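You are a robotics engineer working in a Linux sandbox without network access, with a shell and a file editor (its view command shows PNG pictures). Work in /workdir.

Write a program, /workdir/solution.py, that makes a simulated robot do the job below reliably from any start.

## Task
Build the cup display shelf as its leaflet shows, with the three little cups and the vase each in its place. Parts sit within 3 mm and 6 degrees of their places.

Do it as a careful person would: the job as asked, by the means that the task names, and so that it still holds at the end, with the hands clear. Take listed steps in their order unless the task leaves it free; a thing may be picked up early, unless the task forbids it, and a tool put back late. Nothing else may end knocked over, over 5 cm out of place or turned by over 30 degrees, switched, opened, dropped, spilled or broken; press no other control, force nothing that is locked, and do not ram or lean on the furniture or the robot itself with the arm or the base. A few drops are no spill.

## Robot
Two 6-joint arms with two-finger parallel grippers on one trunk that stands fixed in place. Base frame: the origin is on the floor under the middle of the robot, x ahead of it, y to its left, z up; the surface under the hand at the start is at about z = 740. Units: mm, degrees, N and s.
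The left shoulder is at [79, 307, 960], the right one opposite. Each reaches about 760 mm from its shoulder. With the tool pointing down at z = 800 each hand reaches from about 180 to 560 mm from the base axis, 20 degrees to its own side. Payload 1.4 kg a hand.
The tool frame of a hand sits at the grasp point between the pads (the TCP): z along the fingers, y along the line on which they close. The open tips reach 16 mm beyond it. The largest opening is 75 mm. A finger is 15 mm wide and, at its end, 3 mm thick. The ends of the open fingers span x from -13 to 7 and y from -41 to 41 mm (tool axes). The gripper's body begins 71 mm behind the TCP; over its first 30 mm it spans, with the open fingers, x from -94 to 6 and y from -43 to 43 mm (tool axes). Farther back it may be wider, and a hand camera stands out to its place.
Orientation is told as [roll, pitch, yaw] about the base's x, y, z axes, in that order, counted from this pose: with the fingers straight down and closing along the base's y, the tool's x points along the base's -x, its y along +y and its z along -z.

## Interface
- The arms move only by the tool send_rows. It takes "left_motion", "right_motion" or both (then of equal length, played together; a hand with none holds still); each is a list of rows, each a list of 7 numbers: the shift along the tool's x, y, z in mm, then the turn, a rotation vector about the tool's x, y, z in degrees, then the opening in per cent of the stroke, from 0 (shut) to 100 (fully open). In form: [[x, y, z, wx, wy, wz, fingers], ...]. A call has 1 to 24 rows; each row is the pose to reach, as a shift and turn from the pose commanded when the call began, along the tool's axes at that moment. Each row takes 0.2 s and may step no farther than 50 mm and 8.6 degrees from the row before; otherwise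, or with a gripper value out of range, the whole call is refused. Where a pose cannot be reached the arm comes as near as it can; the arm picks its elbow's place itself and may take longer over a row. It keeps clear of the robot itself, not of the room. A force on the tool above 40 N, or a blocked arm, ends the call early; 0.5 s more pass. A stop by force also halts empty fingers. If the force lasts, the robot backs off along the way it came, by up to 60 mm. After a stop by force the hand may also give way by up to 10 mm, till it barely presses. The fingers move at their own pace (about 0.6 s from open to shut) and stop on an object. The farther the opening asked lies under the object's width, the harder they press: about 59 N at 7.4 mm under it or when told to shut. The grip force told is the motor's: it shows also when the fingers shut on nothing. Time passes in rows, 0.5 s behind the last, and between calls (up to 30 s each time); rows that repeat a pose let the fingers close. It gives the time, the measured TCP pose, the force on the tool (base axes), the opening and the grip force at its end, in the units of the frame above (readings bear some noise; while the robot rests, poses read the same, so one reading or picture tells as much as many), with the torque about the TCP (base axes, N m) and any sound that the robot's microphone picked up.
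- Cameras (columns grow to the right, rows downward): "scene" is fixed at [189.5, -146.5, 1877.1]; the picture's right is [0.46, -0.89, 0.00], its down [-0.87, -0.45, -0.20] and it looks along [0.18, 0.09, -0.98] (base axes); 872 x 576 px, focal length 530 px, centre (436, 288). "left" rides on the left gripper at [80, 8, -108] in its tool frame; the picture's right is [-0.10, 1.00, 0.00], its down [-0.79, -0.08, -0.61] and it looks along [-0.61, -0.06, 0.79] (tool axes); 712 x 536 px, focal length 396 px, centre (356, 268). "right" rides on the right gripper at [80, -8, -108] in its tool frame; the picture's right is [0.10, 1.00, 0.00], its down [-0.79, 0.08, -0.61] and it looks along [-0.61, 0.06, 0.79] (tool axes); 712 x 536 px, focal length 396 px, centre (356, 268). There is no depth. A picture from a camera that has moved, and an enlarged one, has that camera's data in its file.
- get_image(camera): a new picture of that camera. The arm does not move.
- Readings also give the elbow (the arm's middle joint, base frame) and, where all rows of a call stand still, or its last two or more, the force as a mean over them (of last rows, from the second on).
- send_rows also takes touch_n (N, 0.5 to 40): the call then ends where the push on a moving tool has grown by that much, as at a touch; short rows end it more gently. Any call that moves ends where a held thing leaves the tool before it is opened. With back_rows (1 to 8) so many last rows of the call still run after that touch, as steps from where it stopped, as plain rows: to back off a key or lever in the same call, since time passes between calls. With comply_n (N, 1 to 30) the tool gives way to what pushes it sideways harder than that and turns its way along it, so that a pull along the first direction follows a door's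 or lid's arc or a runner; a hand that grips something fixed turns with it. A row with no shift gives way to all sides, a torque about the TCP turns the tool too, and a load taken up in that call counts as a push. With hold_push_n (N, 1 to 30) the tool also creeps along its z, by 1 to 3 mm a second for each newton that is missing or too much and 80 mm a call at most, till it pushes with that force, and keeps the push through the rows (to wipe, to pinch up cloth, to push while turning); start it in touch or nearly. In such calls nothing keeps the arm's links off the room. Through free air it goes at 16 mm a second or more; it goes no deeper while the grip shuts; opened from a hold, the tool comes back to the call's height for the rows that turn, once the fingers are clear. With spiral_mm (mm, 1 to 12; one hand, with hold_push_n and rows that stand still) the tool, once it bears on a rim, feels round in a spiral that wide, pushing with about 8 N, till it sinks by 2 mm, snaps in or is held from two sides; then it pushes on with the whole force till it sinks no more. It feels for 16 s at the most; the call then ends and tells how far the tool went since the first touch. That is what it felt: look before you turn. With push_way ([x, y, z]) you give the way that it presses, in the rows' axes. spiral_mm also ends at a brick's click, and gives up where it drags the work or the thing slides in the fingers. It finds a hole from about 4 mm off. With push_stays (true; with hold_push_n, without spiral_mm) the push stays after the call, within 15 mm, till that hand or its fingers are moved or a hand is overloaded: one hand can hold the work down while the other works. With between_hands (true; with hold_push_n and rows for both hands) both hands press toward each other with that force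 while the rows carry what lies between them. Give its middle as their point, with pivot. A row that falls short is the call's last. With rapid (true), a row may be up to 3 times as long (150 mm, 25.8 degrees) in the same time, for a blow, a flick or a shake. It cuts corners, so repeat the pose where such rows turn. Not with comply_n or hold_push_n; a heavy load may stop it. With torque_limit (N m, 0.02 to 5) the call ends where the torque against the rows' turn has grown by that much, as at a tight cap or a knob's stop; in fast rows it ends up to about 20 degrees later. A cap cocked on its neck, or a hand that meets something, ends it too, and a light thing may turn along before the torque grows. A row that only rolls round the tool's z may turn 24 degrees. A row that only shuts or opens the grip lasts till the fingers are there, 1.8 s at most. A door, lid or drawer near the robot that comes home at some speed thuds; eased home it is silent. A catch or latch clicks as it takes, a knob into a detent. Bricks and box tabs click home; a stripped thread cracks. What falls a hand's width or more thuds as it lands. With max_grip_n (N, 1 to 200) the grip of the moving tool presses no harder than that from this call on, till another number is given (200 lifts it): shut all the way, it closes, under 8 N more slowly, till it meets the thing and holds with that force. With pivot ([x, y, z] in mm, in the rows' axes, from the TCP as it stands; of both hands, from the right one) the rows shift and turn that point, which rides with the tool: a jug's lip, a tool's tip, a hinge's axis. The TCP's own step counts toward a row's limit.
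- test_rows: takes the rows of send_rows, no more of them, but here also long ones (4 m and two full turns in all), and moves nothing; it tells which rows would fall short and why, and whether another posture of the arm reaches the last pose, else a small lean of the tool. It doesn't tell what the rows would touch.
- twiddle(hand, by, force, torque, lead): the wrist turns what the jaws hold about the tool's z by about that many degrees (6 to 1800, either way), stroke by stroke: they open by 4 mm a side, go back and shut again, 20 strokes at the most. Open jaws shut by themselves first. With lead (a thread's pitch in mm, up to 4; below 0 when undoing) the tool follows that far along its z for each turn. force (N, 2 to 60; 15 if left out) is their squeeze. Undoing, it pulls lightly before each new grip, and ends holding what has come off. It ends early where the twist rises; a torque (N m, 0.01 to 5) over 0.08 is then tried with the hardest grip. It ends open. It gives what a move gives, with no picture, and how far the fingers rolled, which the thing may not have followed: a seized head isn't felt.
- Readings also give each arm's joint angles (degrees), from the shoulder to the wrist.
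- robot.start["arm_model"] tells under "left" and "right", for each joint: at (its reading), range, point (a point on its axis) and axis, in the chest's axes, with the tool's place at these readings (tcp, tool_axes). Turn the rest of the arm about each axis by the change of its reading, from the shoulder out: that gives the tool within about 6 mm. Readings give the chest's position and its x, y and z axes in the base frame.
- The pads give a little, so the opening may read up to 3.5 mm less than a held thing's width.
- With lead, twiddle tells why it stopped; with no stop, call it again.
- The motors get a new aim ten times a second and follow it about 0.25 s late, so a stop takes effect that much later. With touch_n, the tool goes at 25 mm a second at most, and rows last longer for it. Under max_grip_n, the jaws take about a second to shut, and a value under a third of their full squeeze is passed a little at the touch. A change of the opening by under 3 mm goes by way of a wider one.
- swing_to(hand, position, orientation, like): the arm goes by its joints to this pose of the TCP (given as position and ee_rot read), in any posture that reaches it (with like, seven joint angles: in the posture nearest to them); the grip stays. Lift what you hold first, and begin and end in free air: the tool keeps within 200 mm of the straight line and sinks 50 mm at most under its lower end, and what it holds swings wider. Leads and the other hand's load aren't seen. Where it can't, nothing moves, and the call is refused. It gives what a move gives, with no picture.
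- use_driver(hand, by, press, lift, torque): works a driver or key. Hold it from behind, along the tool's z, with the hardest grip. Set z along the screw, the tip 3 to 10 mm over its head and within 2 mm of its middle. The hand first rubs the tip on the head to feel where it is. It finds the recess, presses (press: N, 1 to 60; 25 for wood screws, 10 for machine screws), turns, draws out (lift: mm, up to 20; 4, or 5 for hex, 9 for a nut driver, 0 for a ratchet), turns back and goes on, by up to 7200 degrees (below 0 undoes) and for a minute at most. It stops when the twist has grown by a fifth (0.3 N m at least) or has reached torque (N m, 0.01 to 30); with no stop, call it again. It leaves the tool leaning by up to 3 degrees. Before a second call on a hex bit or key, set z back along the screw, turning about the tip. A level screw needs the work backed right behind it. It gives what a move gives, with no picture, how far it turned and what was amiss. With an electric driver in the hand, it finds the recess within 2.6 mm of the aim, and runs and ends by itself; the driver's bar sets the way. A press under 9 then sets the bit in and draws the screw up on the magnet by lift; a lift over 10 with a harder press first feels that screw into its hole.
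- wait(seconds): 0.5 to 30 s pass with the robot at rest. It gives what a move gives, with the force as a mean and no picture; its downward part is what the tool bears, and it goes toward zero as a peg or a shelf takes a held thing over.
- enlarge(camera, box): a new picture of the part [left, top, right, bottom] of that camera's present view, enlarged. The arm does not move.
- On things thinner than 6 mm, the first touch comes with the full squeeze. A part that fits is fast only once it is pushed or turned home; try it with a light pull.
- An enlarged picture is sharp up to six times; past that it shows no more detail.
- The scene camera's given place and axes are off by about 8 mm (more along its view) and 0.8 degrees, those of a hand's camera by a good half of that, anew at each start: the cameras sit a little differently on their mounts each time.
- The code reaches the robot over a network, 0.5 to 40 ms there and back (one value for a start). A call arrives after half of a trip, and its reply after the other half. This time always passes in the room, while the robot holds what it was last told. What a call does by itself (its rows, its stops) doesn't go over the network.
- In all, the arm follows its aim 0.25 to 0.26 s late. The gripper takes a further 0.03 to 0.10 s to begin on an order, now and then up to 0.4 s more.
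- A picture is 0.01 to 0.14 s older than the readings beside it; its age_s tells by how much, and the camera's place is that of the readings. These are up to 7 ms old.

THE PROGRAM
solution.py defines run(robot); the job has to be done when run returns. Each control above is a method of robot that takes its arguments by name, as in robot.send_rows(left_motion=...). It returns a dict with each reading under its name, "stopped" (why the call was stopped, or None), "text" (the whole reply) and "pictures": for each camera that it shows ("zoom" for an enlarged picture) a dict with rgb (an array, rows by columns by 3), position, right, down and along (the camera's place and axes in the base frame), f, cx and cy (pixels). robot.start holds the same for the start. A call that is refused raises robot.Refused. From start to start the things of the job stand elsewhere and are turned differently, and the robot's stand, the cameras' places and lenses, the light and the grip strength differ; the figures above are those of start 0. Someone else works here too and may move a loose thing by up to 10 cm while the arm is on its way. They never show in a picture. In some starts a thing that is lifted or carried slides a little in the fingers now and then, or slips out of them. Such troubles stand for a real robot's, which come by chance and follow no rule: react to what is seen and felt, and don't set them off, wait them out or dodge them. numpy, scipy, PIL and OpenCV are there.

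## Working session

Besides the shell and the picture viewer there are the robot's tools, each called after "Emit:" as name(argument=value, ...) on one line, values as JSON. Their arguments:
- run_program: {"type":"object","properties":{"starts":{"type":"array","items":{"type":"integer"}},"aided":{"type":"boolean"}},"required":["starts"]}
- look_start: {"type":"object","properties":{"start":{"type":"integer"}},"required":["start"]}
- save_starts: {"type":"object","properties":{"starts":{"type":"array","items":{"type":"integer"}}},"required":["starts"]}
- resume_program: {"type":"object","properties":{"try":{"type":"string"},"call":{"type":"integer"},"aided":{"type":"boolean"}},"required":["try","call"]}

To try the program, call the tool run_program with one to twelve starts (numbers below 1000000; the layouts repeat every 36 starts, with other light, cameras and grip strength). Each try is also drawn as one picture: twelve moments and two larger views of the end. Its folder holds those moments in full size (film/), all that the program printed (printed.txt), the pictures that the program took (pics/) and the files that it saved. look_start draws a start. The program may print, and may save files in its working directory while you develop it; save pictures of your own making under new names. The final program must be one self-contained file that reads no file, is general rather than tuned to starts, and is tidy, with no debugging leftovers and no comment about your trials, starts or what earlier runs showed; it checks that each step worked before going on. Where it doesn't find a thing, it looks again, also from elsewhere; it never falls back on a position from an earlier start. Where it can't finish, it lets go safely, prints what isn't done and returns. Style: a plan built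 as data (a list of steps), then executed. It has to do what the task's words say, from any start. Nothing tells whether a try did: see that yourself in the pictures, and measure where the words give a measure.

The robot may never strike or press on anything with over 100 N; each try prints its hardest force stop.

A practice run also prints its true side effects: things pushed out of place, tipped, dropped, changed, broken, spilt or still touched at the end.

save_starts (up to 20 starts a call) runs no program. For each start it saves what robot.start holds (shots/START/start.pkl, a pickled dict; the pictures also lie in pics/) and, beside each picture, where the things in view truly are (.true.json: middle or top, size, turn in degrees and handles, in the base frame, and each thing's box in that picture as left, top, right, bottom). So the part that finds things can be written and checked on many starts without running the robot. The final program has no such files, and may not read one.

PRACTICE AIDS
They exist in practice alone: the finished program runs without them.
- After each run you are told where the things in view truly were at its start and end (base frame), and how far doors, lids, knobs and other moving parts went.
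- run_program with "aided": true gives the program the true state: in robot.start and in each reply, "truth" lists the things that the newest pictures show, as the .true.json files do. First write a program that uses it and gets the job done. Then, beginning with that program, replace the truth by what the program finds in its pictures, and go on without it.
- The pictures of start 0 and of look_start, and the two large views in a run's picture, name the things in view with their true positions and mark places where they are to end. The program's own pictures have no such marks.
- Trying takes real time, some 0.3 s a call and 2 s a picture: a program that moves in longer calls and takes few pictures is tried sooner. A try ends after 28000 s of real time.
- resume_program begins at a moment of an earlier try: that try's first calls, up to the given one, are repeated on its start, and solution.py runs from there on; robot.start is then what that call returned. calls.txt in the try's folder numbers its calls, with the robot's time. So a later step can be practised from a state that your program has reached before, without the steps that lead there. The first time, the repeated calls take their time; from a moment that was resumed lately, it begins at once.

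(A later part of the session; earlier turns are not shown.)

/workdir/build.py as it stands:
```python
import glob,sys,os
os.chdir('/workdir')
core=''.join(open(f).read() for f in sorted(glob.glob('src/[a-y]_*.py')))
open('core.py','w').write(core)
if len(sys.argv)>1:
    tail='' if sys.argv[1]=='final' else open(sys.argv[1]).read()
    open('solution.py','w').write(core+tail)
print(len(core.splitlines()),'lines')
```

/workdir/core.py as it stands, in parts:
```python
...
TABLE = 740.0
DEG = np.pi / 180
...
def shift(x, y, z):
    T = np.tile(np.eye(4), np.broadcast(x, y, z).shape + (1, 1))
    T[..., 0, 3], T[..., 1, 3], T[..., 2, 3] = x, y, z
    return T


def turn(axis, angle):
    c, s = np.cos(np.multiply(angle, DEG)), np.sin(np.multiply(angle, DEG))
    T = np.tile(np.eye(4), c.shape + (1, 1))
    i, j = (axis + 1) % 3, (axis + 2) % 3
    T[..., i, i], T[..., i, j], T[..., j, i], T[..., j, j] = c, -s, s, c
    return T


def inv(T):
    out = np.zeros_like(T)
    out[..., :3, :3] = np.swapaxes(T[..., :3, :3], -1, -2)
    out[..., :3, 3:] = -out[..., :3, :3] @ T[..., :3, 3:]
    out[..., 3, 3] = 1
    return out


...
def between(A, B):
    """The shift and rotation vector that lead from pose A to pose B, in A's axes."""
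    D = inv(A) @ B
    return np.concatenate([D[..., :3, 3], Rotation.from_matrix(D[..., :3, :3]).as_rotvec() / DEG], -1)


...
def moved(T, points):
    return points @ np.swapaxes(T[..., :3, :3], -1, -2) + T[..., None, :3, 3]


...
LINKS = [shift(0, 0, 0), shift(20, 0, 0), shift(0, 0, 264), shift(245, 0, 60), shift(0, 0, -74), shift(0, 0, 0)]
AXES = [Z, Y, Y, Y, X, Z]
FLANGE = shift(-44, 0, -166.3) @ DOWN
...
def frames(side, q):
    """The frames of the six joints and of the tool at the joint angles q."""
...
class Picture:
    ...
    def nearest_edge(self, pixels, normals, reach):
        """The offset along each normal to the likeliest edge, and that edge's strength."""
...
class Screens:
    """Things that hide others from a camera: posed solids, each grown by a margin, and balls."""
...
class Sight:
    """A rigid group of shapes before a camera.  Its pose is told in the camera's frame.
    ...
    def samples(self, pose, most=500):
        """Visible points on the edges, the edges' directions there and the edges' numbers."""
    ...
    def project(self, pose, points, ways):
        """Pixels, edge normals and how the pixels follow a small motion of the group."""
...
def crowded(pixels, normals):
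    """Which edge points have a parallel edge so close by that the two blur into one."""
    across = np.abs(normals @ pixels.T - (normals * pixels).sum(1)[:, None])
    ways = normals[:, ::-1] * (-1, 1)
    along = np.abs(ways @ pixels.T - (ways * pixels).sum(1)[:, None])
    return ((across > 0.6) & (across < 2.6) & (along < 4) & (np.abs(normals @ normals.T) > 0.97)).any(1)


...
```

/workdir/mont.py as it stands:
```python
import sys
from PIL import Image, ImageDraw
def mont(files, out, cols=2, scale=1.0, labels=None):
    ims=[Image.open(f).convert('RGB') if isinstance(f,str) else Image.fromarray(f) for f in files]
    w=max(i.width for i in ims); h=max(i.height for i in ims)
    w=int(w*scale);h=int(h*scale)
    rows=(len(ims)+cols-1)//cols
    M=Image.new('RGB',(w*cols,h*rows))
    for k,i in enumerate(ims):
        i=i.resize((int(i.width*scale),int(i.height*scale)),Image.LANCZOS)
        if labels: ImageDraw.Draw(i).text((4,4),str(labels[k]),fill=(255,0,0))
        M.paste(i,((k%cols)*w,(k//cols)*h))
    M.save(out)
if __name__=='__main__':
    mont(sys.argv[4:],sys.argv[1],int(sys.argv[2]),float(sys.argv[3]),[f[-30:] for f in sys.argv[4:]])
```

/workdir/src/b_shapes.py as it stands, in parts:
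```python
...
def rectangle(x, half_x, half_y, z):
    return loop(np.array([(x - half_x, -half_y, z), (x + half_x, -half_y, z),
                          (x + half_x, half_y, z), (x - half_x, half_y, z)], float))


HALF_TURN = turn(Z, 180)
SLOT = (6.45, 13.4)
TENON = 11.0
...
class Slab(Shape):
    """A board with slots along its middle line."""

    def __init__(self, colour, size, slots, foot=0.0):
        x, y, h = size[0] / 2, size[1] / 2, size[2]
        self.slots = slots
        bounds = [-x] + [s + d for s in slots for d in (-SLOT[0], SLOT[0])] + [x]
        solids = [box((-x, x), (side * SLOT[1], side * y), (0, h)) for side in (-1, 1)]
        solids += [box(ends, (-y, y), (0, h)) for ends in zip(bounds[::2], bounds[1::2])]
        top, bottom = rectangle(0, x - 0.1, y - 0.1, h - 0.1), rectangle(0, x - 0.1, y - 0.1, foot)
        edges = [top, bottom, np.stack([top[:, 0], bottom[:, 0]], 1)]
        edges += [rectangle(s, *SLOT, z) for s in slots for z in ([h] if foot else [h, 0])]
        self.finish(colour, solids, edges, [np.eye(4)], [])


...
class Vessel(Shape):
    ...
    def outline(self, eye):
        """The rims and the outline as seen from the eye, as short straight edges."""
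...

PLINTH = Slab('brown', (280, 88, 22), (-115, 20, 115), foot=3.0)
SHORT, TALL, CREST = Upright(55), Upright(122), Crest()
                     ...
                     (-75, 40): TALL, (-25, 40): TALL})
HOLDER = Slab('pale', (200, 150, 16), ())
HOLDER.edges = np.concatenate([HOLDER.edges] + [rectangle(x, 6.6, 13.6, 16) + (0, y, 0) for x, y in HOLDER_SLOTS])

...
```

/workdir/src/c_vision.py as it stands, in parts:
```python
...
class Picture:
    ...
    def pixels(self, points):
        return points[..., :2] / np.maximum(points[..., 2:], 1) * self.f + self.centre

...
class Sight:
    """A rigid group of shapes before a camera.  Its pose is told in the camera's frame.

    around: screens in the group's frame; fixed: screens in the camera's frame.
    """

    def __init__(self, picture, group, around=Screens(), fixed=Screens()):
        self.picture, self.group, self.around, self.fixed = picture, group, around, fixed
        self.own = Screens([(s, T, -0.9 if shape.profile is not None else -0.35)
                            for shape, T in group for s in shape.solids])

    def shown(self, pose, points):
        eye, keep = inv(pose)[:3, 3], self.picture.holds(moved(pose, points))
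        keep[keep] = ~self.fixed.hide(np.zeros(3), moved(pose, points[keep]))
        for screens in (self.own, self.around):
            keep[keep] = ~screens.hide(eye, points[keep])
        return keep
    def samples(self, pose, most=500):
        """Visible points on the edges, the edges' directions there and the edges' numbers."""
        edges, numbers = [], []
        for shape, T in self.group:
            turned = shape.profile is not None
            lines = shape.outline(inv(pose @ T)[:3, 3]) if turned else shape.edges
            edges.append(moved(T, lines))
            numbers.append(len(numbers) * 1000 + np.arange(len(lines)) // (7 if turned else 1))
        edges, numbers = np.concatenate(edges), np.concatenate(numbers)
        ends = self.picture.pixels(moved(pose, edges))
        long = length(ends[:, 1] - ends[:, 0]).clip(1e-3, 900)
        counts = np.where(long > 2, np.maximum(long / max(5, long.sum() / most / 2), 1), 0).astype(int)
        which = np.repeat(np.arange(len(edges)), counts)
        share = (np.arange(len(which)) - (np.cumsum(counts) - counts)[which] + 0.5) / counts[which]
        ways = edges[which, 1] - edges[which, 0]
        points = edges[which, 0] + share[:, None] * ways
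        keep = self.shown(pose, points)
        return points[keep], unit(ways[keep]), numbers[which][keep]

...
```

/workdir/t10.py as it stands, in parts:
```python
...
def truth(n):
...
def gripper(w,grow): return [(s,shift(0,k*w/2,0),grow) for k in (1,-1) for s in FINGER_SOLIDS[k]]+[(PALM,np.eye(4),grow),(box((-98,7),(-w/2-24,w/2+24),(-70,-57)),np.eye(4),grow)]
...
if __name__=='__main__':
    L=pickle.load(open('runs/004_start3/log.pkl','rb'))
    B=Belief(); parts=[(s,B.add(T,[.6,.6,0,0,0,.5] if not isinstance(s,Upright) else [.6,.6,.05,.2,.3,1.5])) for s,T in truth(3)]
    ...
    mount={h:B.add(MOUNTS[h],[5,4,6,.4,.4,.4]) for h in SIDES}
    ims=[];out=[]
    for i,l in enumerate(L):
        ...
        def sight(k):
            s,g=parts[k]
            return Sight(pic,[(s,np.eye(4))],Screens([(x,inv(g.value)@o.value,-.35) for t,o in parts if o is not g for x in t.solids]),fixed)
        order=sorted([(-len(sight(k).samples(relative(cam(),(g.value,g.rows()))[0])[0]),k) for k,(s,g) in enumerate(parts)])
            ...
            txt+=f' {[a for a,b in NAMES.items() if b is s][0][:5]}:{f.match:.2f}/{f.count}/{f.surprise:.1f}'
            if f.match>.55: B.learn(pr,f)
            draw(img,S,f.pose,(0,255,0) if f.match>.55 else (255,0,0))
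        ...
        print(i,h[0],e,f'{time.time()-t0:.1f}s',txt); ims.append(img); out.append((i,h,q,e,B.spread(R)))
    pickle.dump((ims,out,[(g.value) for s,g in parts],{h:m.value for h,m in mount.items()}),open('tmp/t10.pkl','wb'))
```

View /workdir/tmp/v.png

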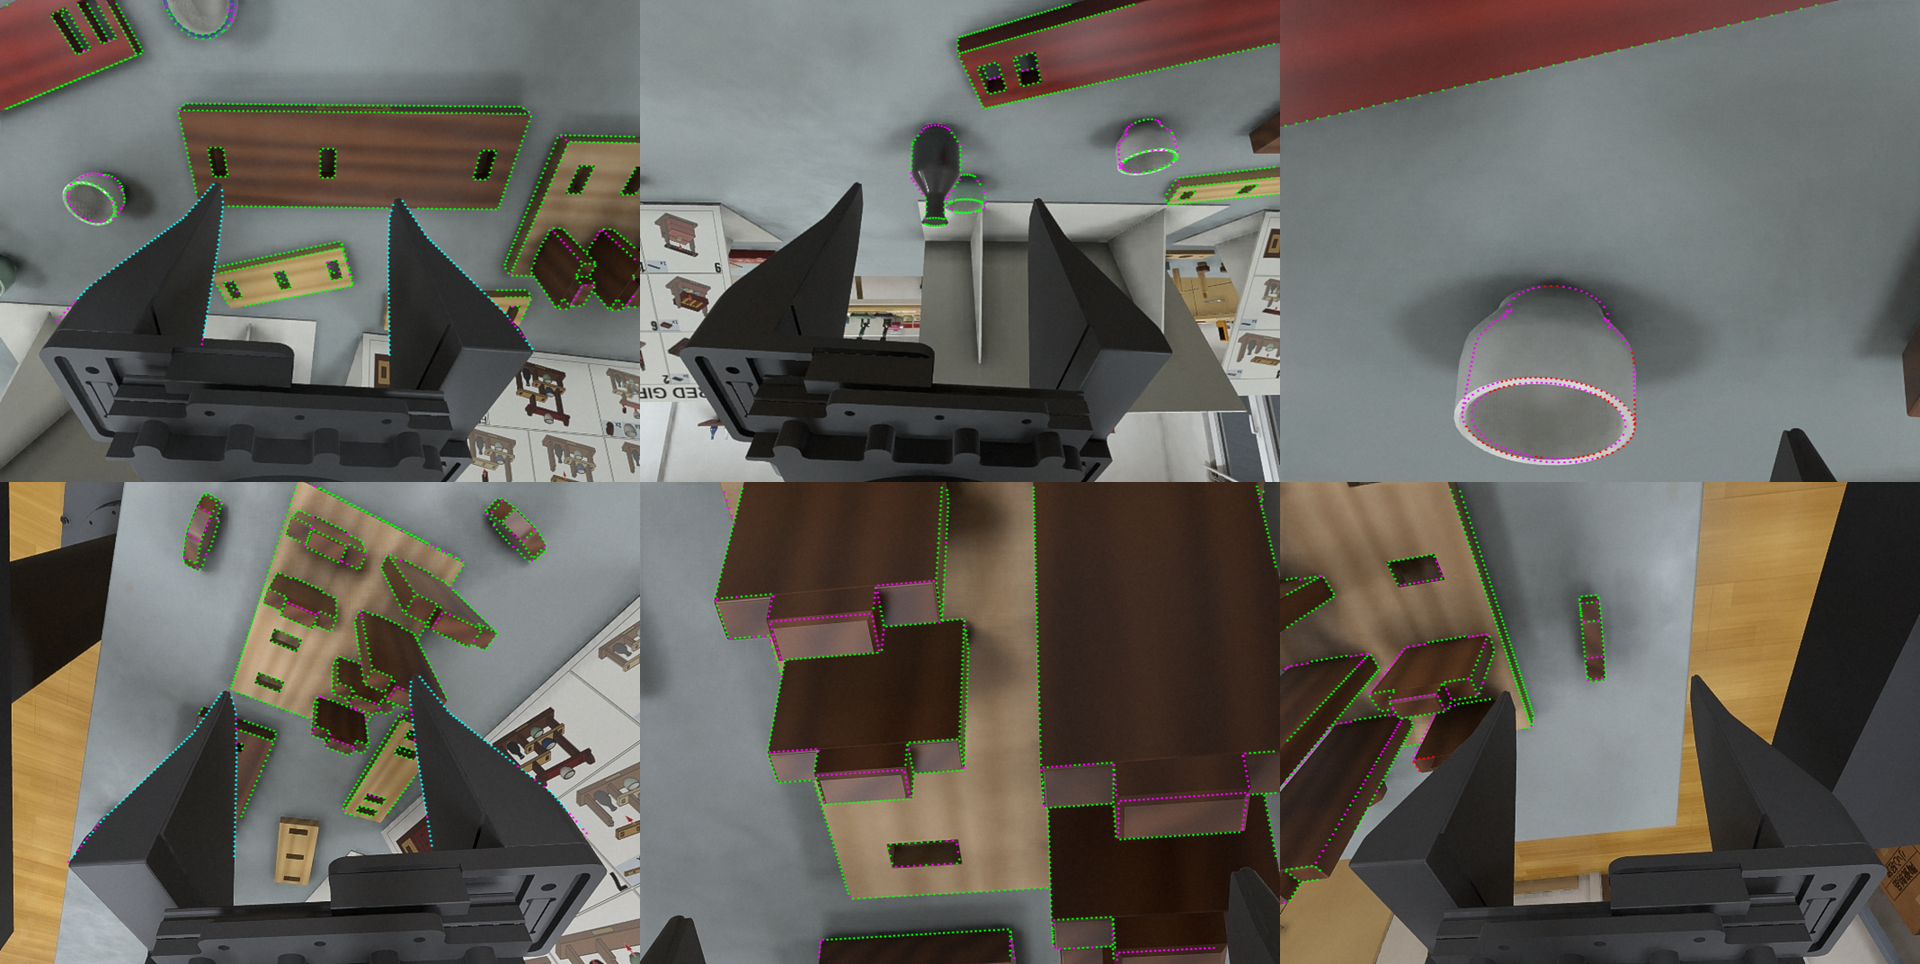

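```bash
cd /workdir; sed -i 's/if f.match>.55: B.learn(pr,f)/if f.match>.55: B.learn(pr,f); FITS.append((i,h,q,k,f.pose,f.information,f.match))/; s/ims=\[\];out=\[\]/ims=[];out=[];FITS=[]/' t10.py; echo "    pickle.dump(FITS,open('tmp/fits.pkl','wb'))" >> t10.py; OMP_NUM_THREADS=1 python t10.py >/dev/null
cat > t12.py <<'E'
from core import *
from t10 import truth
import pickle
from scipy.optimize import least_squares
np.set_printoptions(precision=2,suppress=True,linewidth=200)
ims,out,parts,mounts=pickle.load(open('tmp/t10.pkl','rb')); F=pickle.load(open('tmp/fits.pkl','rb')); TR=truth(3)
F=[f for f in F if isinstance(TR[f[3]][0],Slab) and f[6]>.85 and f[0] not in (11,12,13,14,15)]
K=sorted({f[3] for f in F})
def mo(v):
    T=np.tile(np.eye(4),(len(v),1,1)); T[:,:3,:3]=Rotation.from_rotvec(v[:,3:]*DEG).as_matrix(); T[:,:3,3]=v[:,:3]; return T
Q=np.array([f[2] for f in F]); HS=np.array([f[1]=='left' for f in F]).astype(int); KI=np.array([K.index(f[3]) for f in F]); PO=np.array([f[4] for f in F]); II=np.array([f[0] for f in F])
def sq(L):
    w,v=np.linalg.eigh(L); return (v*np.sqrt(w.clip(0))).T
W=np.array([sq(f[5]) for f in F]); M=np.array([mounts['right'],mounts['left']]); P0=np.array([TR[k][1] for k in K])
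def levers(q):
    fr=frames(1,q); pts=[(moved(fr[1],np.array([[0,0,130.]]))[:,0],1.4),(moved(fr[2],np.array([[130,0,50.]]))[:,0],1.0),(moved(fr[3],np.array([[0,0,-50.]]))[:,0],.45),(moved(fr[5],np.array([[0,0,-50.]]))[:,0],1.0)]
    out=np.zeros((len(q),6))
    for j in range(1,6):
        ax=fr[j][:,:3,AXES[j]]
        for (p,m),jj in zip(pts,(1,2,3,5)):
            if jj>=j: out[:,j]+=(np.cross(p-fr[j][:,:3,3],[0,0,-9.81*m/1000])*ax).sum(1)
    return out
LV=levers(Q)
TERMS={'off':[3]*6,'base_t':[8]*3,'base_r':[2]*2,'mount_t':[5]*3,'mount_r':[2]*3,'sag':[.5]*6,'len':[5]*4,'gain':[2]*6,'sin':[1.5]*12,'twist':[1]*6}
def solve(use,verbose=False):
    n=sum(len(TERMS[u]) for u in use); sig=np.r_[np.tile(np.concatenate([TERMS[u] for u in use]),2),np.tile([.6,.6,.5],len(K))]
    def unpack(x):
        d={u:np.zeros((2,len(s))) for u,s in TERMS.items()}; a=x[:2*n].reshape(2,n); i=0
        for u in use: d[u]=a[:,i:i+len(TERMS[u])]; i+=len(TERMS[u])
        return d
    def pred(x):
        d={u:v[HS] for u,v in unpack(x).items()}; p=x[2*n:].reshape(-1,3); P=P0@shift(p[:,0],p[:,1],0)@turn(Z,p[:,2])
        a=Q+d['off']+d['sag']*LV+d['gain']*Q/100+d['sin'][:,:6]*np.sin(Q*DEG)+d['sin'][:,6:]*np.cos(Q*DEG)
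        T=shift(60,300*(2*HS-1),960)@mo(np.c_[d['base_t'],d['base_r'],0*HS])
        ex={2:shift(0,0,d['len'][:,0])@turn(X,d['twist'][:,0])@turn(Z,d['twist'][:,1]),3:shift(d['len'][:,1],0,0)@turn(X,d['twist'][:,2])@turn(Z,d['twist'][:,3]),4:shift(0,0,d['len'][:,2])@turn(Z,d['twist'][:,4]),1:shift(d['len'][:,3],0,0)@turn(X,d['twist'][:,5])}
        for j in range(6): T=T@LINKS[j]@ex.get(j,np.eye(4))@turn(AXES[j],a[:,j])
        C=T@FLANGE@mo(np.c_[d['mount_t'],d['mount_r']])@M[HS]
        return between(inv(C)@P[KI],PO)
    f=lambda x:np.r_[np.einsum('nij,nj->ni',W,pred(x)).ravel(),x/sig]
    o=least_squares(f,np.zeros(len(sig)),loss='soft_l1',f_scale=2)
    r=o.fun[:6*len(F)]; print(use,'cost %.0f'%o.cost,'rms %.2f'%r.std(),'n',len(r))
    if verbose:
        d=unpack(o.x)
        for u in use: print('   ',u,d[u][0],d[u][1])
        print(o.x[2*n:].reshape(-1,3).ravel())
    return pred(o.x)
solve(['off'])
for u in list(TERMS)[1:]: solve(['off',u])
solve(['off','base_t','base_r','mount_t','mount_r'],1)
solve(['off','base_t','base_r','mount_t','mount_r','sag'],1)
solve(['off','base_t','base_r','mount_t','mount_r','sag','len','twist'],1)
solve(['off','base_t','base_r','mount_t','mount_r','sag','sin'],1)
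E
OMP_NUM_THREADS=1 python t12.py
```

```text
['off'] cost 9728 rms 14.48 n 660
['off', 'base_t'] cost 9138 rms 14.13 n 660
['off', 'base_r'] cost 8746 rms 13.73 n 660
['off', 'mount_t'] cost 5560 rms 8.77 n 660
['off', 'mount_r'] cost 8107 rms 12.04 n 660
['off', 'sag'] cost 6767 rms 10.64 n 660
['off', 'len'] cost 7643 rms 10.91 n 660
['off', 'gain'] cost 6196 rms 9.98 n 660
['off', 'sin'] cost 5704 rms 9.43 n 660
['off', 'twist'] cost 8433 rms 13.48 n 660
['off', 'base_t', 'base_r', 'mount_t', 'mount_r'] cost 3619 rms 6.86 n 660
    off [-0.07  0.65  0.5   2.44  0.5  -1.54] [-0.07  1.64  0.26  1.98  1.59  1.4 ]
    base_t [13.23 -1.23 -1.36] [ 9.45 -1.72 -1.67]
    base_r [-0.16 -0.67] [ 0.29 -1.18]
    mount_t [ 3.91 -0.05 -3.33] [ 3.39 -0.47 -6.32]
    mount_r [-0.15 -0.23  0.67] [-0.39  0.11 -0.56]
[-0.18 -0.13 -0.1   0.23  0.35 -0.59 -0.17  0.17  0.3  -0.44  0.37 -0.4  -0.37 -0.24  0.4 ]
['off', 'base_t', 'base_r', 'mount_t', 'mount_r', 'sag'] cost 3019 rms 6.20 n 660
    off [ 0.02 -0.37 -0.21  1.67  0.45 -1.64] [-0.08  0.56  0.55  1.42  1.67  1.42]
    base_t [15.14 -0.76  4.83] [10.48 -1.72  5.43]
    base_r [-0.27 -0.34] [ 0.09 -1.  ]
    mount_t [3.97 0.21 0.57] [ 3.03 -0.59  0.15]
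    mount_r [-0.08 -0.25  0.69] [-0.41  0.15 -0.54]
    sag [-0.    0.04  0.36  0.29  0.58  0.  ] [0.   0.06 0.11 0.69 0.76 0.  ]
[-0.23 -0.14 -0.15  0.29  0.08 -0.48 -0.16  0.18  0.22 -0.23  0.13 -0.4  -0.13 -0.15  0.36]
['off', 'base_t', 'base_r', 'mount_t', 'mount_r', 'sag', 'len', 'twist'] cost 2416 rms 4.89 n 660
    off [-0.39  0.01 -1.22  1.66 -0.11 -1.38] [0.47 0.42 2.7  1.8  2.36 1.23]
    base_t [12.93 -2.4  11.24] [ 8.57  0.02 -1.59]
    base_r [ 0.14 -0.83] [-0.07 -1.32]
    mount_t [ 3.39 -0.08  1.12] [ 3.31 -1.37 18.6 ]
    mount_r [-0.14 -0.1   0.61] [-0.53  0.06 -0.37]
    sag [-0.    0.08  0.52  0.42  0.75  0.  ] [-0.    0.09 -0.31  0.86  3.96 -0.  ]
    len [-0.13  6.86 -2.83 -4.61] [ 0.79 -1.74 22.95  6.22]
    twist [ 0.14  0.67  0.03  0.21 -0.56 -0.11] [-0.16 -0.55 -0.57 -0.77  0.74  0.38]
[-0.25 -0.28 -0.12  0.14 -0.01 -0.58 -0.23 -0.04  0.18 -0.49  0.   -0.34 -0.14  0.14  0.19]
['off', 'base_t', 'base_r', 'mount_t', 'mount_r', 'sag', 'sin'] cost 2029 rms 4.61 n 660
    off [-0.47  1.25 -1.6   2.24  2.01 -1.61] [-2.43  3.3  -3.39 -3.69  7.97  1.6 ]
    base_t [12.78 -2.   -1.65] [ 9.03 -0.39  8.18]
    base_r [-0.26 -0.52] [-0.12 -1.46]
    mount_t [ 3.44  0.24 -0.05] [ 3.12 -0.92  3.4 ]
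    mount_r [-0.02 -0.15  0.66] [-0.45  0.17 -0.57]
    sag [ 0.   -0.17  0.36  0.18 -0.64  0.  ] [ 0.   -0.53  0.99  0.09 -0.04 -0.  ]
    sin [-0.09  1.9   0.29 -0.73 -0.8  -0.17  0.63 -0.7   0.06  0.38 -1.49 -0.08] [-0.7   4.97  0.26 -2.   -0.58 -0.17  2.32  1.43 -1.52  5.33 -6.34 -0.3 ]
[-0.16 -0.39 -0.17 -0.11  0.19 -0.57  0.05 -0.01  0.24 -0.31  0.02 -0.28 -0.08  0.    0.22]
```

```bash
cd /workdir; cat > t13.py <<'E'
from core import *
from t10 import truth,gripper
import pickle
from scipy.optimize import least_squares
from scipy.sparse import lil_matrix
np.set_printoptions(precision=3,suppress=True,linewidth=200)
L=pickle.load(open('runs/004_start3/log.pkl','rb'))
ims,out,parts,mounts=pickle.load(open('tmp/t10.pkl','rb')); F=pickle.load(open('tmp/fits.pkl','rb')); TR=truth(3)
F=[f for f in F if isinstance(TR[f[3]][0],Slab) and f[6]>.85 and f[0] not in (11,12,13,14,15,10,22,26,30,32,34,36,39)]
K=sorted({f[3] for f in F}); I=sorted({f[0] for f in F})
D=[];C0={}
for i,h,q,k,pose,inf,m in F:
    pic=Picture(L[i]['pic']); s=TR[k][0]; g=parts[k]
    S=Sight(pic,[(s,np.eye(4))],Screens([(x,inv(g)@o,1) for kk,((t,_),o) in enumerate(zip(TR,parts)) if kk!=k for x in t.solids]),Screens([(x,inv(mounts[h])@T,gg) for x,T,gg in gripper(75,1.5)]))
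    p,w,num=S.samples(pose); uv,n,_=S.project(pose,p,w); o,st=pic.nearest_edge(uv,n,2.); ok=(st>.6)&(abs(o)<1.2)&~crowded(uv,n)
    C0.setdefault(i,g@inv(pose))
    D.append(np.c_[np.full(ok.sum(),I.index(i)),np.full(ok.sum(),K.index(k)),p[ok],(uv+n*o[:,None])[ok],n[ok],num[ok]])
D=np.concatenate(D); ci=D[:,0].astype(int); ki=D[:,1].astype(int); C0=np.array([C0[i] for i in I]); P0=np.array([parts[k] for k in K]); print(len(D))
def mo(v):
    T=np.tile(np.eye(4),(len(v),1,1)); T[:,:3,:3]=Rotation.from_rotvec(v[:,3:]*DEG).as_matrix(); T[:,:3,3]=v[:,:3]; return T
pt=D[:,2:5]; size=np.array([TR[k][0].size for k in K])[ki]; num=D[:,9]
outer=num<12; topz=pt[:,2]>size[:,2]-1; botz=pt[:,2]<3.5
def shape(d):
    d=d.reshape(-1,7)[ki]; p=pt.copy()
    p[:,0]+=outer*np.sign(pt[:,0])*(abs(pt[:,0])>size[:,0]/2-.3)*d[:,0]; p[:,1]+=outer*np.sign(pt[:,1])*(abs(pt[:,1])>size[:,1]/2-.3)*d[:,1]
    p[:,2]+=topz*d[:,2]+botz*outer*d[:,3]+botz*~outer*d[:,6]
    e=((num-12)%4).astype(int); p[:,0]+=~outer*np.array([0,1,0,-1])[e]*d[:,4]; p[:,1]+=~outer*np.array([-1,0,1,0])[e]*d[:,5]
    return p
def solve(sig_i,sig_d):
    nc=6*len(I); nk=3*len(K)
    def f(x):
        C=C0@mo(x[:nc].reshape(-1,6)); p=x[nc:nc+nk].reshape(-1,3); P=P0@shift(p[:,0],p[:,1],0)@turn(Z,p[:,2]); it=x[nc+nk:nc+nk+5]; d=x[nc+nk+5:]
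        T=inv(C)[ci]@P[ki]; l=np.einsum('nij,nj->ni',T[:,:3,:3],shape(d))+T[:,:3,3]; u=l[:,:2]/l[:,2:]; r2=(u**2).sum(1)[:,None]
        uv=u*(1+it[3]*r2/100+it[4]*r2*r2/100)*(396.5+it[0])+[355.5+it[1],267.5+it[2]]
        return np.r_[((uv-D[:,5:7])*D[:,7:9]).sum(1)/.2,it/sig_i,d/sig_d,p.ravel()/1,x[:nc]/20]
    o=least_squares(f,np.zeros(nc+nk+5+7*len(K)),loss='soft_l1',max_nfev=12,x_scale='jac')
    print('cost %.0f'%o.cost,'rms px %.3f'%(o.fun[:len(D)].std()*.2),'intr',o.x[nc+nk:nc+nk+5])
    if sig_d>.01:
        for k,d in zip(K,o.x[nc+nk+5:].reshape(-1,7)): print('   ',TR[k][0].size,d)
    x=o.x; return C0@mo(x[:nc].reshape(-1,6))
solve(1e-3,1e-3); solve(np.array([5,5,5,2,1]),1e-3); solve(1e-3,1); C=solve(np.array([5,5,5,2,1]),1)
pickle.dump((I,C),open('tmp/cams.pkl','wb'))
E
OMP_NUM_THREADS=2 python t13.py
```

```text
13569
cost 9142 rms px 0.296 intr [ 0.     0.     0.    -0.002  0.017]
cost 9015 rms px 0.294 intr [ 0.766  0.109  0.261 -0.348  0.222]
cost 4975 rms px 0.218 intr [ 0.     0.    -0.    -0.008  0.014]
    [280.  88.  22.] [-0.164 -0.219  0.037  0.101  0.023  0.039  0.   ]
    [165.  56.  12.] [ 0.04   0.186  0.363  1.207 -0.086 -0.011  1.217]
    [150.  56.  12.] [ 0.102  0.055  0.348  1.179 -0.092 -0.047  1.386]
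    [219.  56.  12.] [-0.051 -0.057  0.147  0.981 -0.089 -0.012  1.46 ]
    [200. 150.  16.] [-0.012 -0.013  0.128  0.883  0.402  0.431  0.   ]
cost 4730 rms px 0.215 intr [ 1.089  0.12   0.649 -0.292  0.231]
    [280.  88.  22.] [-0.113 -0.228 -0.796 -0.729  0.024  0.034  0.   ]
    [165.  56.  12.] [ 0.053  0.193 -0.449  0.392 -0.085 -0.006  0.379]
    [150.  56.  12.] [ 0.09   0.065 -0.464  0.378 -0.099 -0.047  0.549]
    [219.  56.  12.] [-0.08  -0.061 -0.757  0.126 -0.096 -0.012  0.576]
    [200. 150.  16.] [ 0.038 -0.038 -0.71   0.039  0.411  0.438  0.   ]
```

```bash
cd /workdir; python - <<'E'
import re
s=open('src/b_shapes.py').read()
s=s.replace("SLOT = (6.45, 13.4)","SLOT = (6.4, 13.4)")
s=s.replace("top, bottom = rectangle(0, x - 0.1, y - 0.1, h - 0.1), rectangle(0, x - 0.1, y - 0.1, foot)","top, bottom = rectangle(0, x - bevel, y - bevel, h), rectangle(0, x - bevel, y - bevel, foot)")
s=s.replace("slots, foot=0.0):","slots, foot=0.0, bevel=0.0):").replace("foot=3.0)","foot=3.0, bevel=0.3)").replace("rectangle(x, 6.6, 13.6, 16)","rectangle(x, 7, 14, 16)").replace("Slab('pale', (200, 150, 16), ())","Slab('pale', (200, 150, 16), (), bevel=0.1)")
open('src/b_shapes.py','w').write(s)
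s=open('src/c_vision.py').read()
s=s.replace('''    around: screens in the group's frame; fixed: screens in the camera's frame.
    """

    def __init__(self, picture, group, around=Screens(), fixed=Screens()):
        self.picture, self.group, self.around, self.fixed = picture, group, around, fixed
''','''    around: screens in the group's frame; fixed: screens in the camera's frame; stand: the group's
    pose in the room, which tells where the table's cover cuts its outline.
    """

    def __init__(self, picture, group, around=Screens(), fixed=Screens(), stand=shift(0, 0, 2 * TABLE)):
        self.picture, self.group, self.around, self.fixed, self.stand = picture, group, around, fixed, stand
''')
s=s.replace('''        ends = self.picture.pixels(moved(pose, edges))
''','''        edges += (TABLE + 0.9 - moved(self.stand, edges)[..., 2:]).clip(0, 2) * self.stand[2, :3]
        ends = self.picture.pixels(moved(pose, edges))
''')
open('src/c_vision.py','w').write(s)
s=open('t10.py').read().replace("for x in t.solids]),fixed)","for x in t.solids]),fixed,g.value)"); open('t10.py','w').write(s)
s=open('t12.py').read()
s=s[:s.index('def solve')]+'''
II_=sorted(set(II)); IX=np.array([II_.index(i) for i in II])
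def solve(use,verbose=False,sd=0.15):
    n=sum(len(TERMS[u]) for u in use); sig=np.r_[np.tile(np.concatenate([TERMS[u] for u in use]),2),np.tile([.6,.6,.5],len(K)),[sd]*6*len(II_)]
    def unpack(x):
        d={u:np.zeros((2,len(s))) for u,s in TERMS.items()}; a=x[:2*n].reshape(2,n); i=0
        for u in use: d[u]=a[:,i:i+len(TERMS[u])]; i+=len(TERMS[u])
        return d
    def pred(x):
        d={u:v[HS] for u,v in unpack(x).items()}; p=x[2*n:2*n+3*len(K)].reshape(-1,3); P=P0@shift(p[:,0],p[:,1],0)@turn(Z,p[:,2])
        a=Q+d['off']+d['sag']*LV+d['gain']*Q/100+d['sin'][:,:6]*np.sin(Q*DEG)+d['sin'][:,6:]*np.cos(Q*DEG)+x[2*n+3*len(K):].reshape(-1,6)[IX]
        T=shift(60,300*(2*HS-1),960)@mo(np.c_[d['base_t'],d['base_r'],0*HS])
        ex={2:shift(0,0,d['len'][:,0])@turn(X,d['twist'][:,0])@turn(Z,d['twist'][:,1]),3:shift(d['len'][:,1],0,0)@turn(X,d['twist'][:,2])@turn(Z,d['twist'][:,3]),4:shift(0,0,d['len'][:,2])@turn(Z,d['twist'][:,4]),1:shift(d['len'][:,3],0,0)@turn(X,d['twist'][:,5])}
        for j in range(6): T=T@LINKS[j]@ex.get(j,np.eye(4))@turn(AXES[j],a[:,j])
        C=T@FLANGE@mo(np.c_[d['mount_t'],d['mount_r']])@M[HS]
        return between(inv(C)@P[KI],PO)
    f=lambda x:np.r_[np.einsum('nij,nj->ni',W,pred(x)).ravel(),x/sig]
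    o=least_squares(f,np.zeros(len(sig)),loss='soft_l1',f_scale=3,max_nfev=10,x_scale=sig)
    r=o.fun[:6*len(F)]; dr=o.x[2*n+3*len(K):].reshape(-1,6); print(use,'cost %.0f'%o.cost,'rms %.2f'%r.std(),'drift',dr.std(0))
    if verbose:
        d=unpack(o.x)
        for u in use: print('   ',u,d[u][0],d[u][1])
    if verbose>1:
        for i,d in zip(II_,dr): print(i,d)
solve(['off'])
for u in list(TERMS)[1:]: solve(['off',u])
solve(['off','base_t','mount_t','mount_r'],1)
solve(['off','base_t','base_r','mount_t','mount_r','sag'],2)
solve(['off','base_t','base_r','mount_t','mount_r','sag','len','twist'],1)
solve(['off','base_t','base_r','mount_t','mount_r','sag','sin'],1)
'''
s=s.replace("(11,12,13,14,15)","(11,12,13,14,15,10,22,26,30,32,34,36,39)")
open('t12.py','w').write(s)
E
python build.py; export OMP_NUM_THREADS=1; python t10.py >/dev/null; python t12.py
```

```text
626 lines
['off'] cost 15625 rms 22.72 drift [0.07 0.06 0.07 0.05 0.06 0.02]
['off', 'base_t'] cost 10888 rms 13.55 drift [0.02 0.01 0.02 0.01 0.02 0.  ]
['off', 'base_r'] cost 15755 rms 19.32 drift [0.01 0.01 0.01 0.01 0.01 0.  ]
['off', 'mount_t'] cost 22533 rms 28.49 drift [0.01 0.01 0.01 0.01 0.01 0.  ]
['off', 'mount_r'] cost 7052 rms 12.22 drift [0.22 0.08 0.13 0.1  0.21 0.06]
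['off', 'sag'] cost 18519 rms 24.88 drift [0.04 0.03 0.04 0.03 0.03 0.01]
['off', 'len'] cost 25354 rms 30.79 drift [0. 0. 0. 0. 0. 0.]
['off', 'gain'] cost 19788 rms 24.03 drift [0.   0.   0.01 0.   0.   0.  ]
['off', 'sin'] cost 12180 rms 15.65 drift [0.02 0.02 0.03 0.02 0.02 0.01]
['off', 'twist'] cost 11808 rms 18.68 drift [0.1  0.07 0.09 0.06 0.08 0.02]
['off', 'base_t', 'mount_t', 'mount_r'] cost 6437 rms 8.52 drift [0.03 0.02 0.02 0.02 0.02 0.01]
    off [ 0.32  0.65  0.79  2.32  0.35 -1.77] [-0.25  0.68  0.07  2.74  1.72  1.44]
    base_t [17.65 -2.17  4.72] [15.75  0.49  3.05]
    mount_t [ 5.83 -0.26 -1.71] [ 3.25 -1.8  -2.56]
    mount_r [-0.01 -0.88  0.82] [-0.44  0.13 -0.42]
['off', 'base_t', 'base_r', 'mount_t', 'mount_r', 'sag'] cost 11993 rms 15.27 drift [0. 0. 0. 0. 0. 0.]
    off [-0.97  0.67  0.47  1.59  0.85 -1.07] [0.6  0.39 0.47 1.18 0.97 0.71]
    base_t [5.52 0.8  1.85] [ 4.   -1.36  0.8 ]
    base_r [-0.44 -1.29] [ 0.36 -1.05]
    mount_t [ 0.86  0.21 -1.02] [ 0.32 -0.18 -0.43]
    mount_r [-0.19  0.68  0.45] [-0.43  0.41 -0.29]
    sag [-0.    0.01  0.12  0.05  0.   -0.  ] [ 0.    0.02  0.11  0.03 -0.    0.  ]
0 [ 0. -0. -0. -0.  0.  0.]
1 [0.01 0.   0.   0.   0.   0.  ]
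2 [-0. -0. -0. -0. -0. -0.]
3 [-0.01 -0.   -0.   -0.   -0.   -0.  ]
4 [-0.01  0.    0.    0.   -0.   -0.  ]
5 [0.   0.   0.01 0.   0.   0.  ]
6 [-0.    0.01  0.01  0.01 -0.   -0.  ]
7 [ 0.01 -0.   -0.   -0.    0.    0.  ]
8 [-0.    0.01  0.01  0.   -0.   -0.  ]
9 [-0.01 -0.01 -0.01 -0.   -0.01 -0.  ]
16 [ 0. -0. -0.  0.  0. -0.]
17 [ 0. -0. -0. -0.  0. -0.]
18 [ 0. -0. -0. -0.  0.  0.]
19 [ 0. -0. -0. -0.  0. -0.]
20 [ 0. -0. -0. -0.  0. -0.]
21 [ 0. -0. -0. -0.  0. -0.]
23 [-0.  0.  0. -0. -0.  0.]
24 [-0. -0. -0. -0. -0. -0.]
25 [-0.  0.  0.  0. -0.  0.]
27 [-0.  0.  0.  0. -0. -0.]
28 [-0. -0. -0. -0. -0.  0.]
29 [-0.  0.  0.  0. -0.  0.]
31 [ 0. -0. -0. -0. -0.  0.]
33 [-0.  0. -0. -0. -0. -0.]
35 [-0. -0. -0.  0. -0.  0.]
37 [ 0. -0.  0.  0.  0. -0.]
38 [ 0.01 -0.   -0.   -0.    0.    0.  ]
40 [ 0. -0.  0.  0.  0. -0.]
['off', 'base_t', 'base_r', 'mount_t', 'mount_r', 'sag', 'len', 'twist'] cost 7451 rms 10.78 drift [0.01 0.01 0.01 0.   0.01 0.  ]
    off [-0.37  0.74  0.43  1.65  0.34 -1.35] [-0.01  0.8   0.15  1.33  1.31  1.17]
    base_t [ 7.94 -0.13  0.84] [ 6.91 -2.24  0.55]
    base_r [-0.08 -1.27] [ 0.07 -1.44]
    mount_t [ 2.3  -0.13 -0.9 ] [ 1.45 -1.12 -0.87]
    mount_r [-0.22  0.28  0.61] [-0.34  0.51 -0.38]
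    sag [-0.    0.01  0.16  0.1  -0.01  0.  ] [ 0.    0.04  0.19  0.09 -0.    0.  ]
    len [-0.05  1.12  1.02  0.8 ] [0.26 0.42 0.92 0.95]
    twist [ 0.02 -0.13  0.05  0.16 -0.07  0.11] [0.1  0.03 0.02 0.08 0.05 0.15]
['off', 'base_t', 'base_r', 'mount_t', 'mount_r', 'sag', 'sin'] cost 8844 rms 11.38 drift [0. 0. 0. 0. 0. 0.]
    off [-0.57  0.55  0.    1.56  0.71 -1.1 ] [0.3  0.51 0.29 1.05 0.83 0.9 ]
    base_t [5.48 0.04 1.7 ] [ 3.96 -1.2   0.58]
    base_r [-0.48 -1.22] [ 0.46 -0.95]
    mount_t [ 1.41  0.02 -0.97] [ 0.38 -0.34 -0.48]
    mount_r [-0.03  0.74  0.49] [-0.45  0.42 -0.36]
    sag [-0.    0.04  0.06  0.06 -0.    0.  ] [-0.    0.02  0.12  0.05 -0.    0.  ]
    sin [-0.58 -0.08  0.09 -0.48  0.03 -0.47  0.1   0.19  0.    0.06  0.18 -0.3 ] [-0.57 -0.11 -0.06 -0.22  0.06 -0.22 -0.09 -0.   -0.13  0.17  0.22  0.08]
```

```bash
cd /workdir; cat >> meas.py <<'E'
def gn(f,x,nrob,scale=3,its=4,h=1e-3):
    """Gauss-Newton; the first nrob residuals are robust"""
    from types import SimpleNamespace
    for it in range(its):
        r=f(x); J=np.array([(f(x+e*h)-r)/h for e in np.eye(len(x))]).T; d=0*x
        for k in range(6 if it else 1):
            w=np.ones(len(r))
            if it: w[:nrob]=1/np.sqrt(1+((r+J@d)[:nrob]/scale)**2)
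            A=(J.T*w)@J; d=-np.linalg.solve(A,(J.T*w)@r)
        x=x+d
    r=f(x); c=(scale**2*(np.sqrt(1+(r[:nrob]/scale)**2)-1)).sum()+.5*(r[nrob:]**2).sum()
    return SimpleNamespace(x=x,fun=r,cost=c,A=A)
E
sed -i "s/o=least_squares(f,np.zeros(len(sig)),loss='soft_l1',f_scale=3,max_nfev=10,x_scale=sig)/o=gn(f,np.zeros(len(sig)),6*len(F)); o.cost+=.5*np.linalg.slogdet(o.A*np.outer(sig,sig))[1]/; s/^import pickle/import pickle; from meas import gn/" t12.py; OMP_NUM_THREADS=1 python t12.py
```

```text
['off'] cost 988 rms 0.60 drift [0.32 0.14 0.27 0.26 0.39 0.27]
['off', 'base_t'] cost 746 rms 0.53 drift [0.27 0.16 0.18 0.17 0.36 0.19]
['off', 'base_r'] cost 948 rms 0.61 drift [0.33 0.13 0.26 0.26 0.2  0.28]
['off', 'mount_t'] cost 974 rms 0.58 drift [0.26 0.12 0.24 0.27 0.38 0.26]
['off', 'mount_r'] cost 983 rms 0.58 drift [0.29 0.14 0.26 0.27 0.37 0.26]
['off', 'sag'] cost 972 rms 0.58 drift [0.32 0.16 0.24 0.23 0.39 0.28]
['off', 'len'] cost 893 rms 0.54 drift [0.36 0.12 0.17 0.15 0.39 0.32]
['off', 'gain'] cost 923 rms 0.55 drift [0.27 0.14 0.25 0.27 0.36 0.34]
['off', 'sin'] cost 915 rms 0.55 drift [0.27 0.13 0.24 0.25 0.35 0.34]
['off', 'twist'] cost 940 rms 0.60 drift [0.3  0.14 0.27 0.26 0.27 0.27]
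['off', 'base_t', 'mount_t', 'mount_r'] cost 667 rms 0.47 drift [0.14 0.13 0.07 0.15 0.31 0.11]
    off [-0.12  0.06  0.5   2.31  0.1  -1.58] [-0.57  0.24 -0.19  2.74  1.91  1.57]
    base_t [10.31 -1.13 -0.42] [ 9.93 -0.   -3.25]
    mount_t [ 2.08  0.51 -1.51] [ 2.17  0.02 -2.97]
    mount_r [ 0.11 -0.12  0.65] [-0.33 -0.05 -0.71]
['off', 'base_t', 'base_r', 'mount_t', 'mount_r', 'sag'] cost 608 rms 0.45 drift [0.13 0.08 0.05 0.08 0.09 0.09]
    off [-0.17 -0.33  0.77  2.87  0.51 -1.57] [-0.55  0.9   0.11  2.68  1.82  1.59]
    base_t [11.35 -1.18 -4.41] [11.15  0.13 -2.74]
    base_r [-0.08 -0.76] [-0.04 -1.23]
    mount_t [ 2.34  0.55 -1.48] [ 2.19 -0.33 -1.46]
    mount_r [ 0.15 -0.01  0.63] [-0.22  0.03 -0.67]
    sag [ 0.    0.06 -0.12  0.76  0.35  0.  ] [ 0.    0.02 -0.    0.56  0.22  0.  ]
0 [ 0.01 -0.06  0.04 -0.12  0.01  0.05]
1 [ 0.16 -0.05 -0.05  0.14 -0.01  0.05]
2 [-0.15  0.11  0.01 -0.1   0.   -0.04]
3 [-0.16  0.07  0.05 -0.11  0.02 -0.07]
4 [-0.21  0.1   0.03 -0.04  0.06  0.  ]
5 [ 0.21  0.14 -0.02  0.05 -0.13  0.04]
6 [-0.11 -0.04  0.04  0.07  0.14  0.08]
7 [ 0.18 -0.06  0.01 -0.03 -0.15  0.03]
8 [ 0.09  0.13 -0.04  0.03 -0.03  0.09]
9 [-0.11 -0.05 -0.05  0.01 -0.06  0.06]
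16 [-0.02 -0.13  0.05  0.06 -0.05 -0.08]
17 [ 0.05  0.13 -0.08  0.04  0.12  0.19]
18 [-0.19 -0.07  0.04 -0.05  0.02 -0.18]
19 [ 0.11 -0.02 -0.1   0.11  0.09  0.07]
20 [ 0.05 -0.04 -0.03  0.09 -0.06 -0.1 ]
21 [ 0.1  -0.14  0.11 -0.15  0.02 -0.19]
23 [ 0.02 -0.07 -0.03  0.14  0.01  0.02]
24 [-0.09 -0.06  0.04  0.08 -0.15  0.05]
25 [ 0.12  0.02 -0.08 -0.09  0.09  0.07]
27 [ 0.13  0.01 -0.09 -0.02 -0.05 -0.04]
28 [ 0.12  0.03 -0.01 -0.03  0.01 -0.01]
29 [ 0.17 -0.11  0.1   0.13  0.22  0.03]
31 [-0.17  0.06 -0.01 -0.13 -0.22 -0.09]
33 [-0.06 -0.02  0.01  0.05  0.   -0.04]
35 [-0.15 -0.04  0.06 -0.03  0.04  0.15]
37 [-0.1   0.09 -0.05 -0.03 -0.05 -0.16]
38 [ 0.17  0.06  0.01 -0.06  0.    0.08]
40 [-0.16  0.02  0.06 -0.    0.09 -0.05]
['off', 'base_t', 'base_r', 'mount_t', 'mount_r', 'sag', 'len', 'twist'] cost 627 rms 0.43 drift [0.13 0.06 0.04 0.08 0.08 0.08]
    off [-0.02  0.19  0.45  3.24  0.28 -1.82] [-0.86  0.91 -0.15  2.48  2.07  1.25]
    base_t [11.37 -1.4  -6.32] [11.47 -0.59 -1.89]
    base_r [-0.14 -0.78] [ 0.07 -1.13]
    mount_t [ 2.34  0.47 -1.45] [ 2.05 -0.26 -1.71]
    mount_r [0.19 0.01 0.76] [-0.2   0.   -0.53]
    sag [ 0.    0.04 -0.2   0.66  0.33  0.  ] [0.   0.02 0.07 0.41 0.17 0.  ]
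    len [ 0.73  1.79  1.14 -3.57] [-1.6   1.67  2.22 -2.  ]
    twist [ 0.2  -0.09 -0.03 -0.13  0.5   0.27] [-0.14  0.3   0.14  0.29  0.26 -0.51]
['off', 'base_t', 'base_r', 'mount_t', 'mount_r', 'sag', 'sin'] cost 632 rms 0.45 drift [0.12 0.07 0.05 0.07 0.08 0.08]
    off [-0.27 -0.9   1.29  1.88  0.62 -1.61] [-1.27  1.67  0.44  1.83  1.57  1.6 ]
    base_t [11.4  -1.23 -4.42] [11.16 -0.04 -2.77]
    base_r [ 0.   -0.82] [-0.06 -1.3 ]
    mount_t [ 2.58  0.51 -1.67] [ 2.12 -0.32 -2.54]
    mount_r [ 0.17 -0.01  0.66] [-0.24 -0.02 -0.68]
    sag [ 0.    0.03 -0.15  0.61  0.03  0.  ] [ 0.   -0.05 -0.02  0.6   0.04  0.  ]
    sin [-0.1   0.58 -0.16 -0.9  -0.51 -0.1   0.21  0.9  -0.42  0.64 -0.15  0.07] [-0.24  0.38 -0.17 -0.19 -0.74 -0.11  0.78 -0.27 -0.03  0.61  0.23 -0.08]
```

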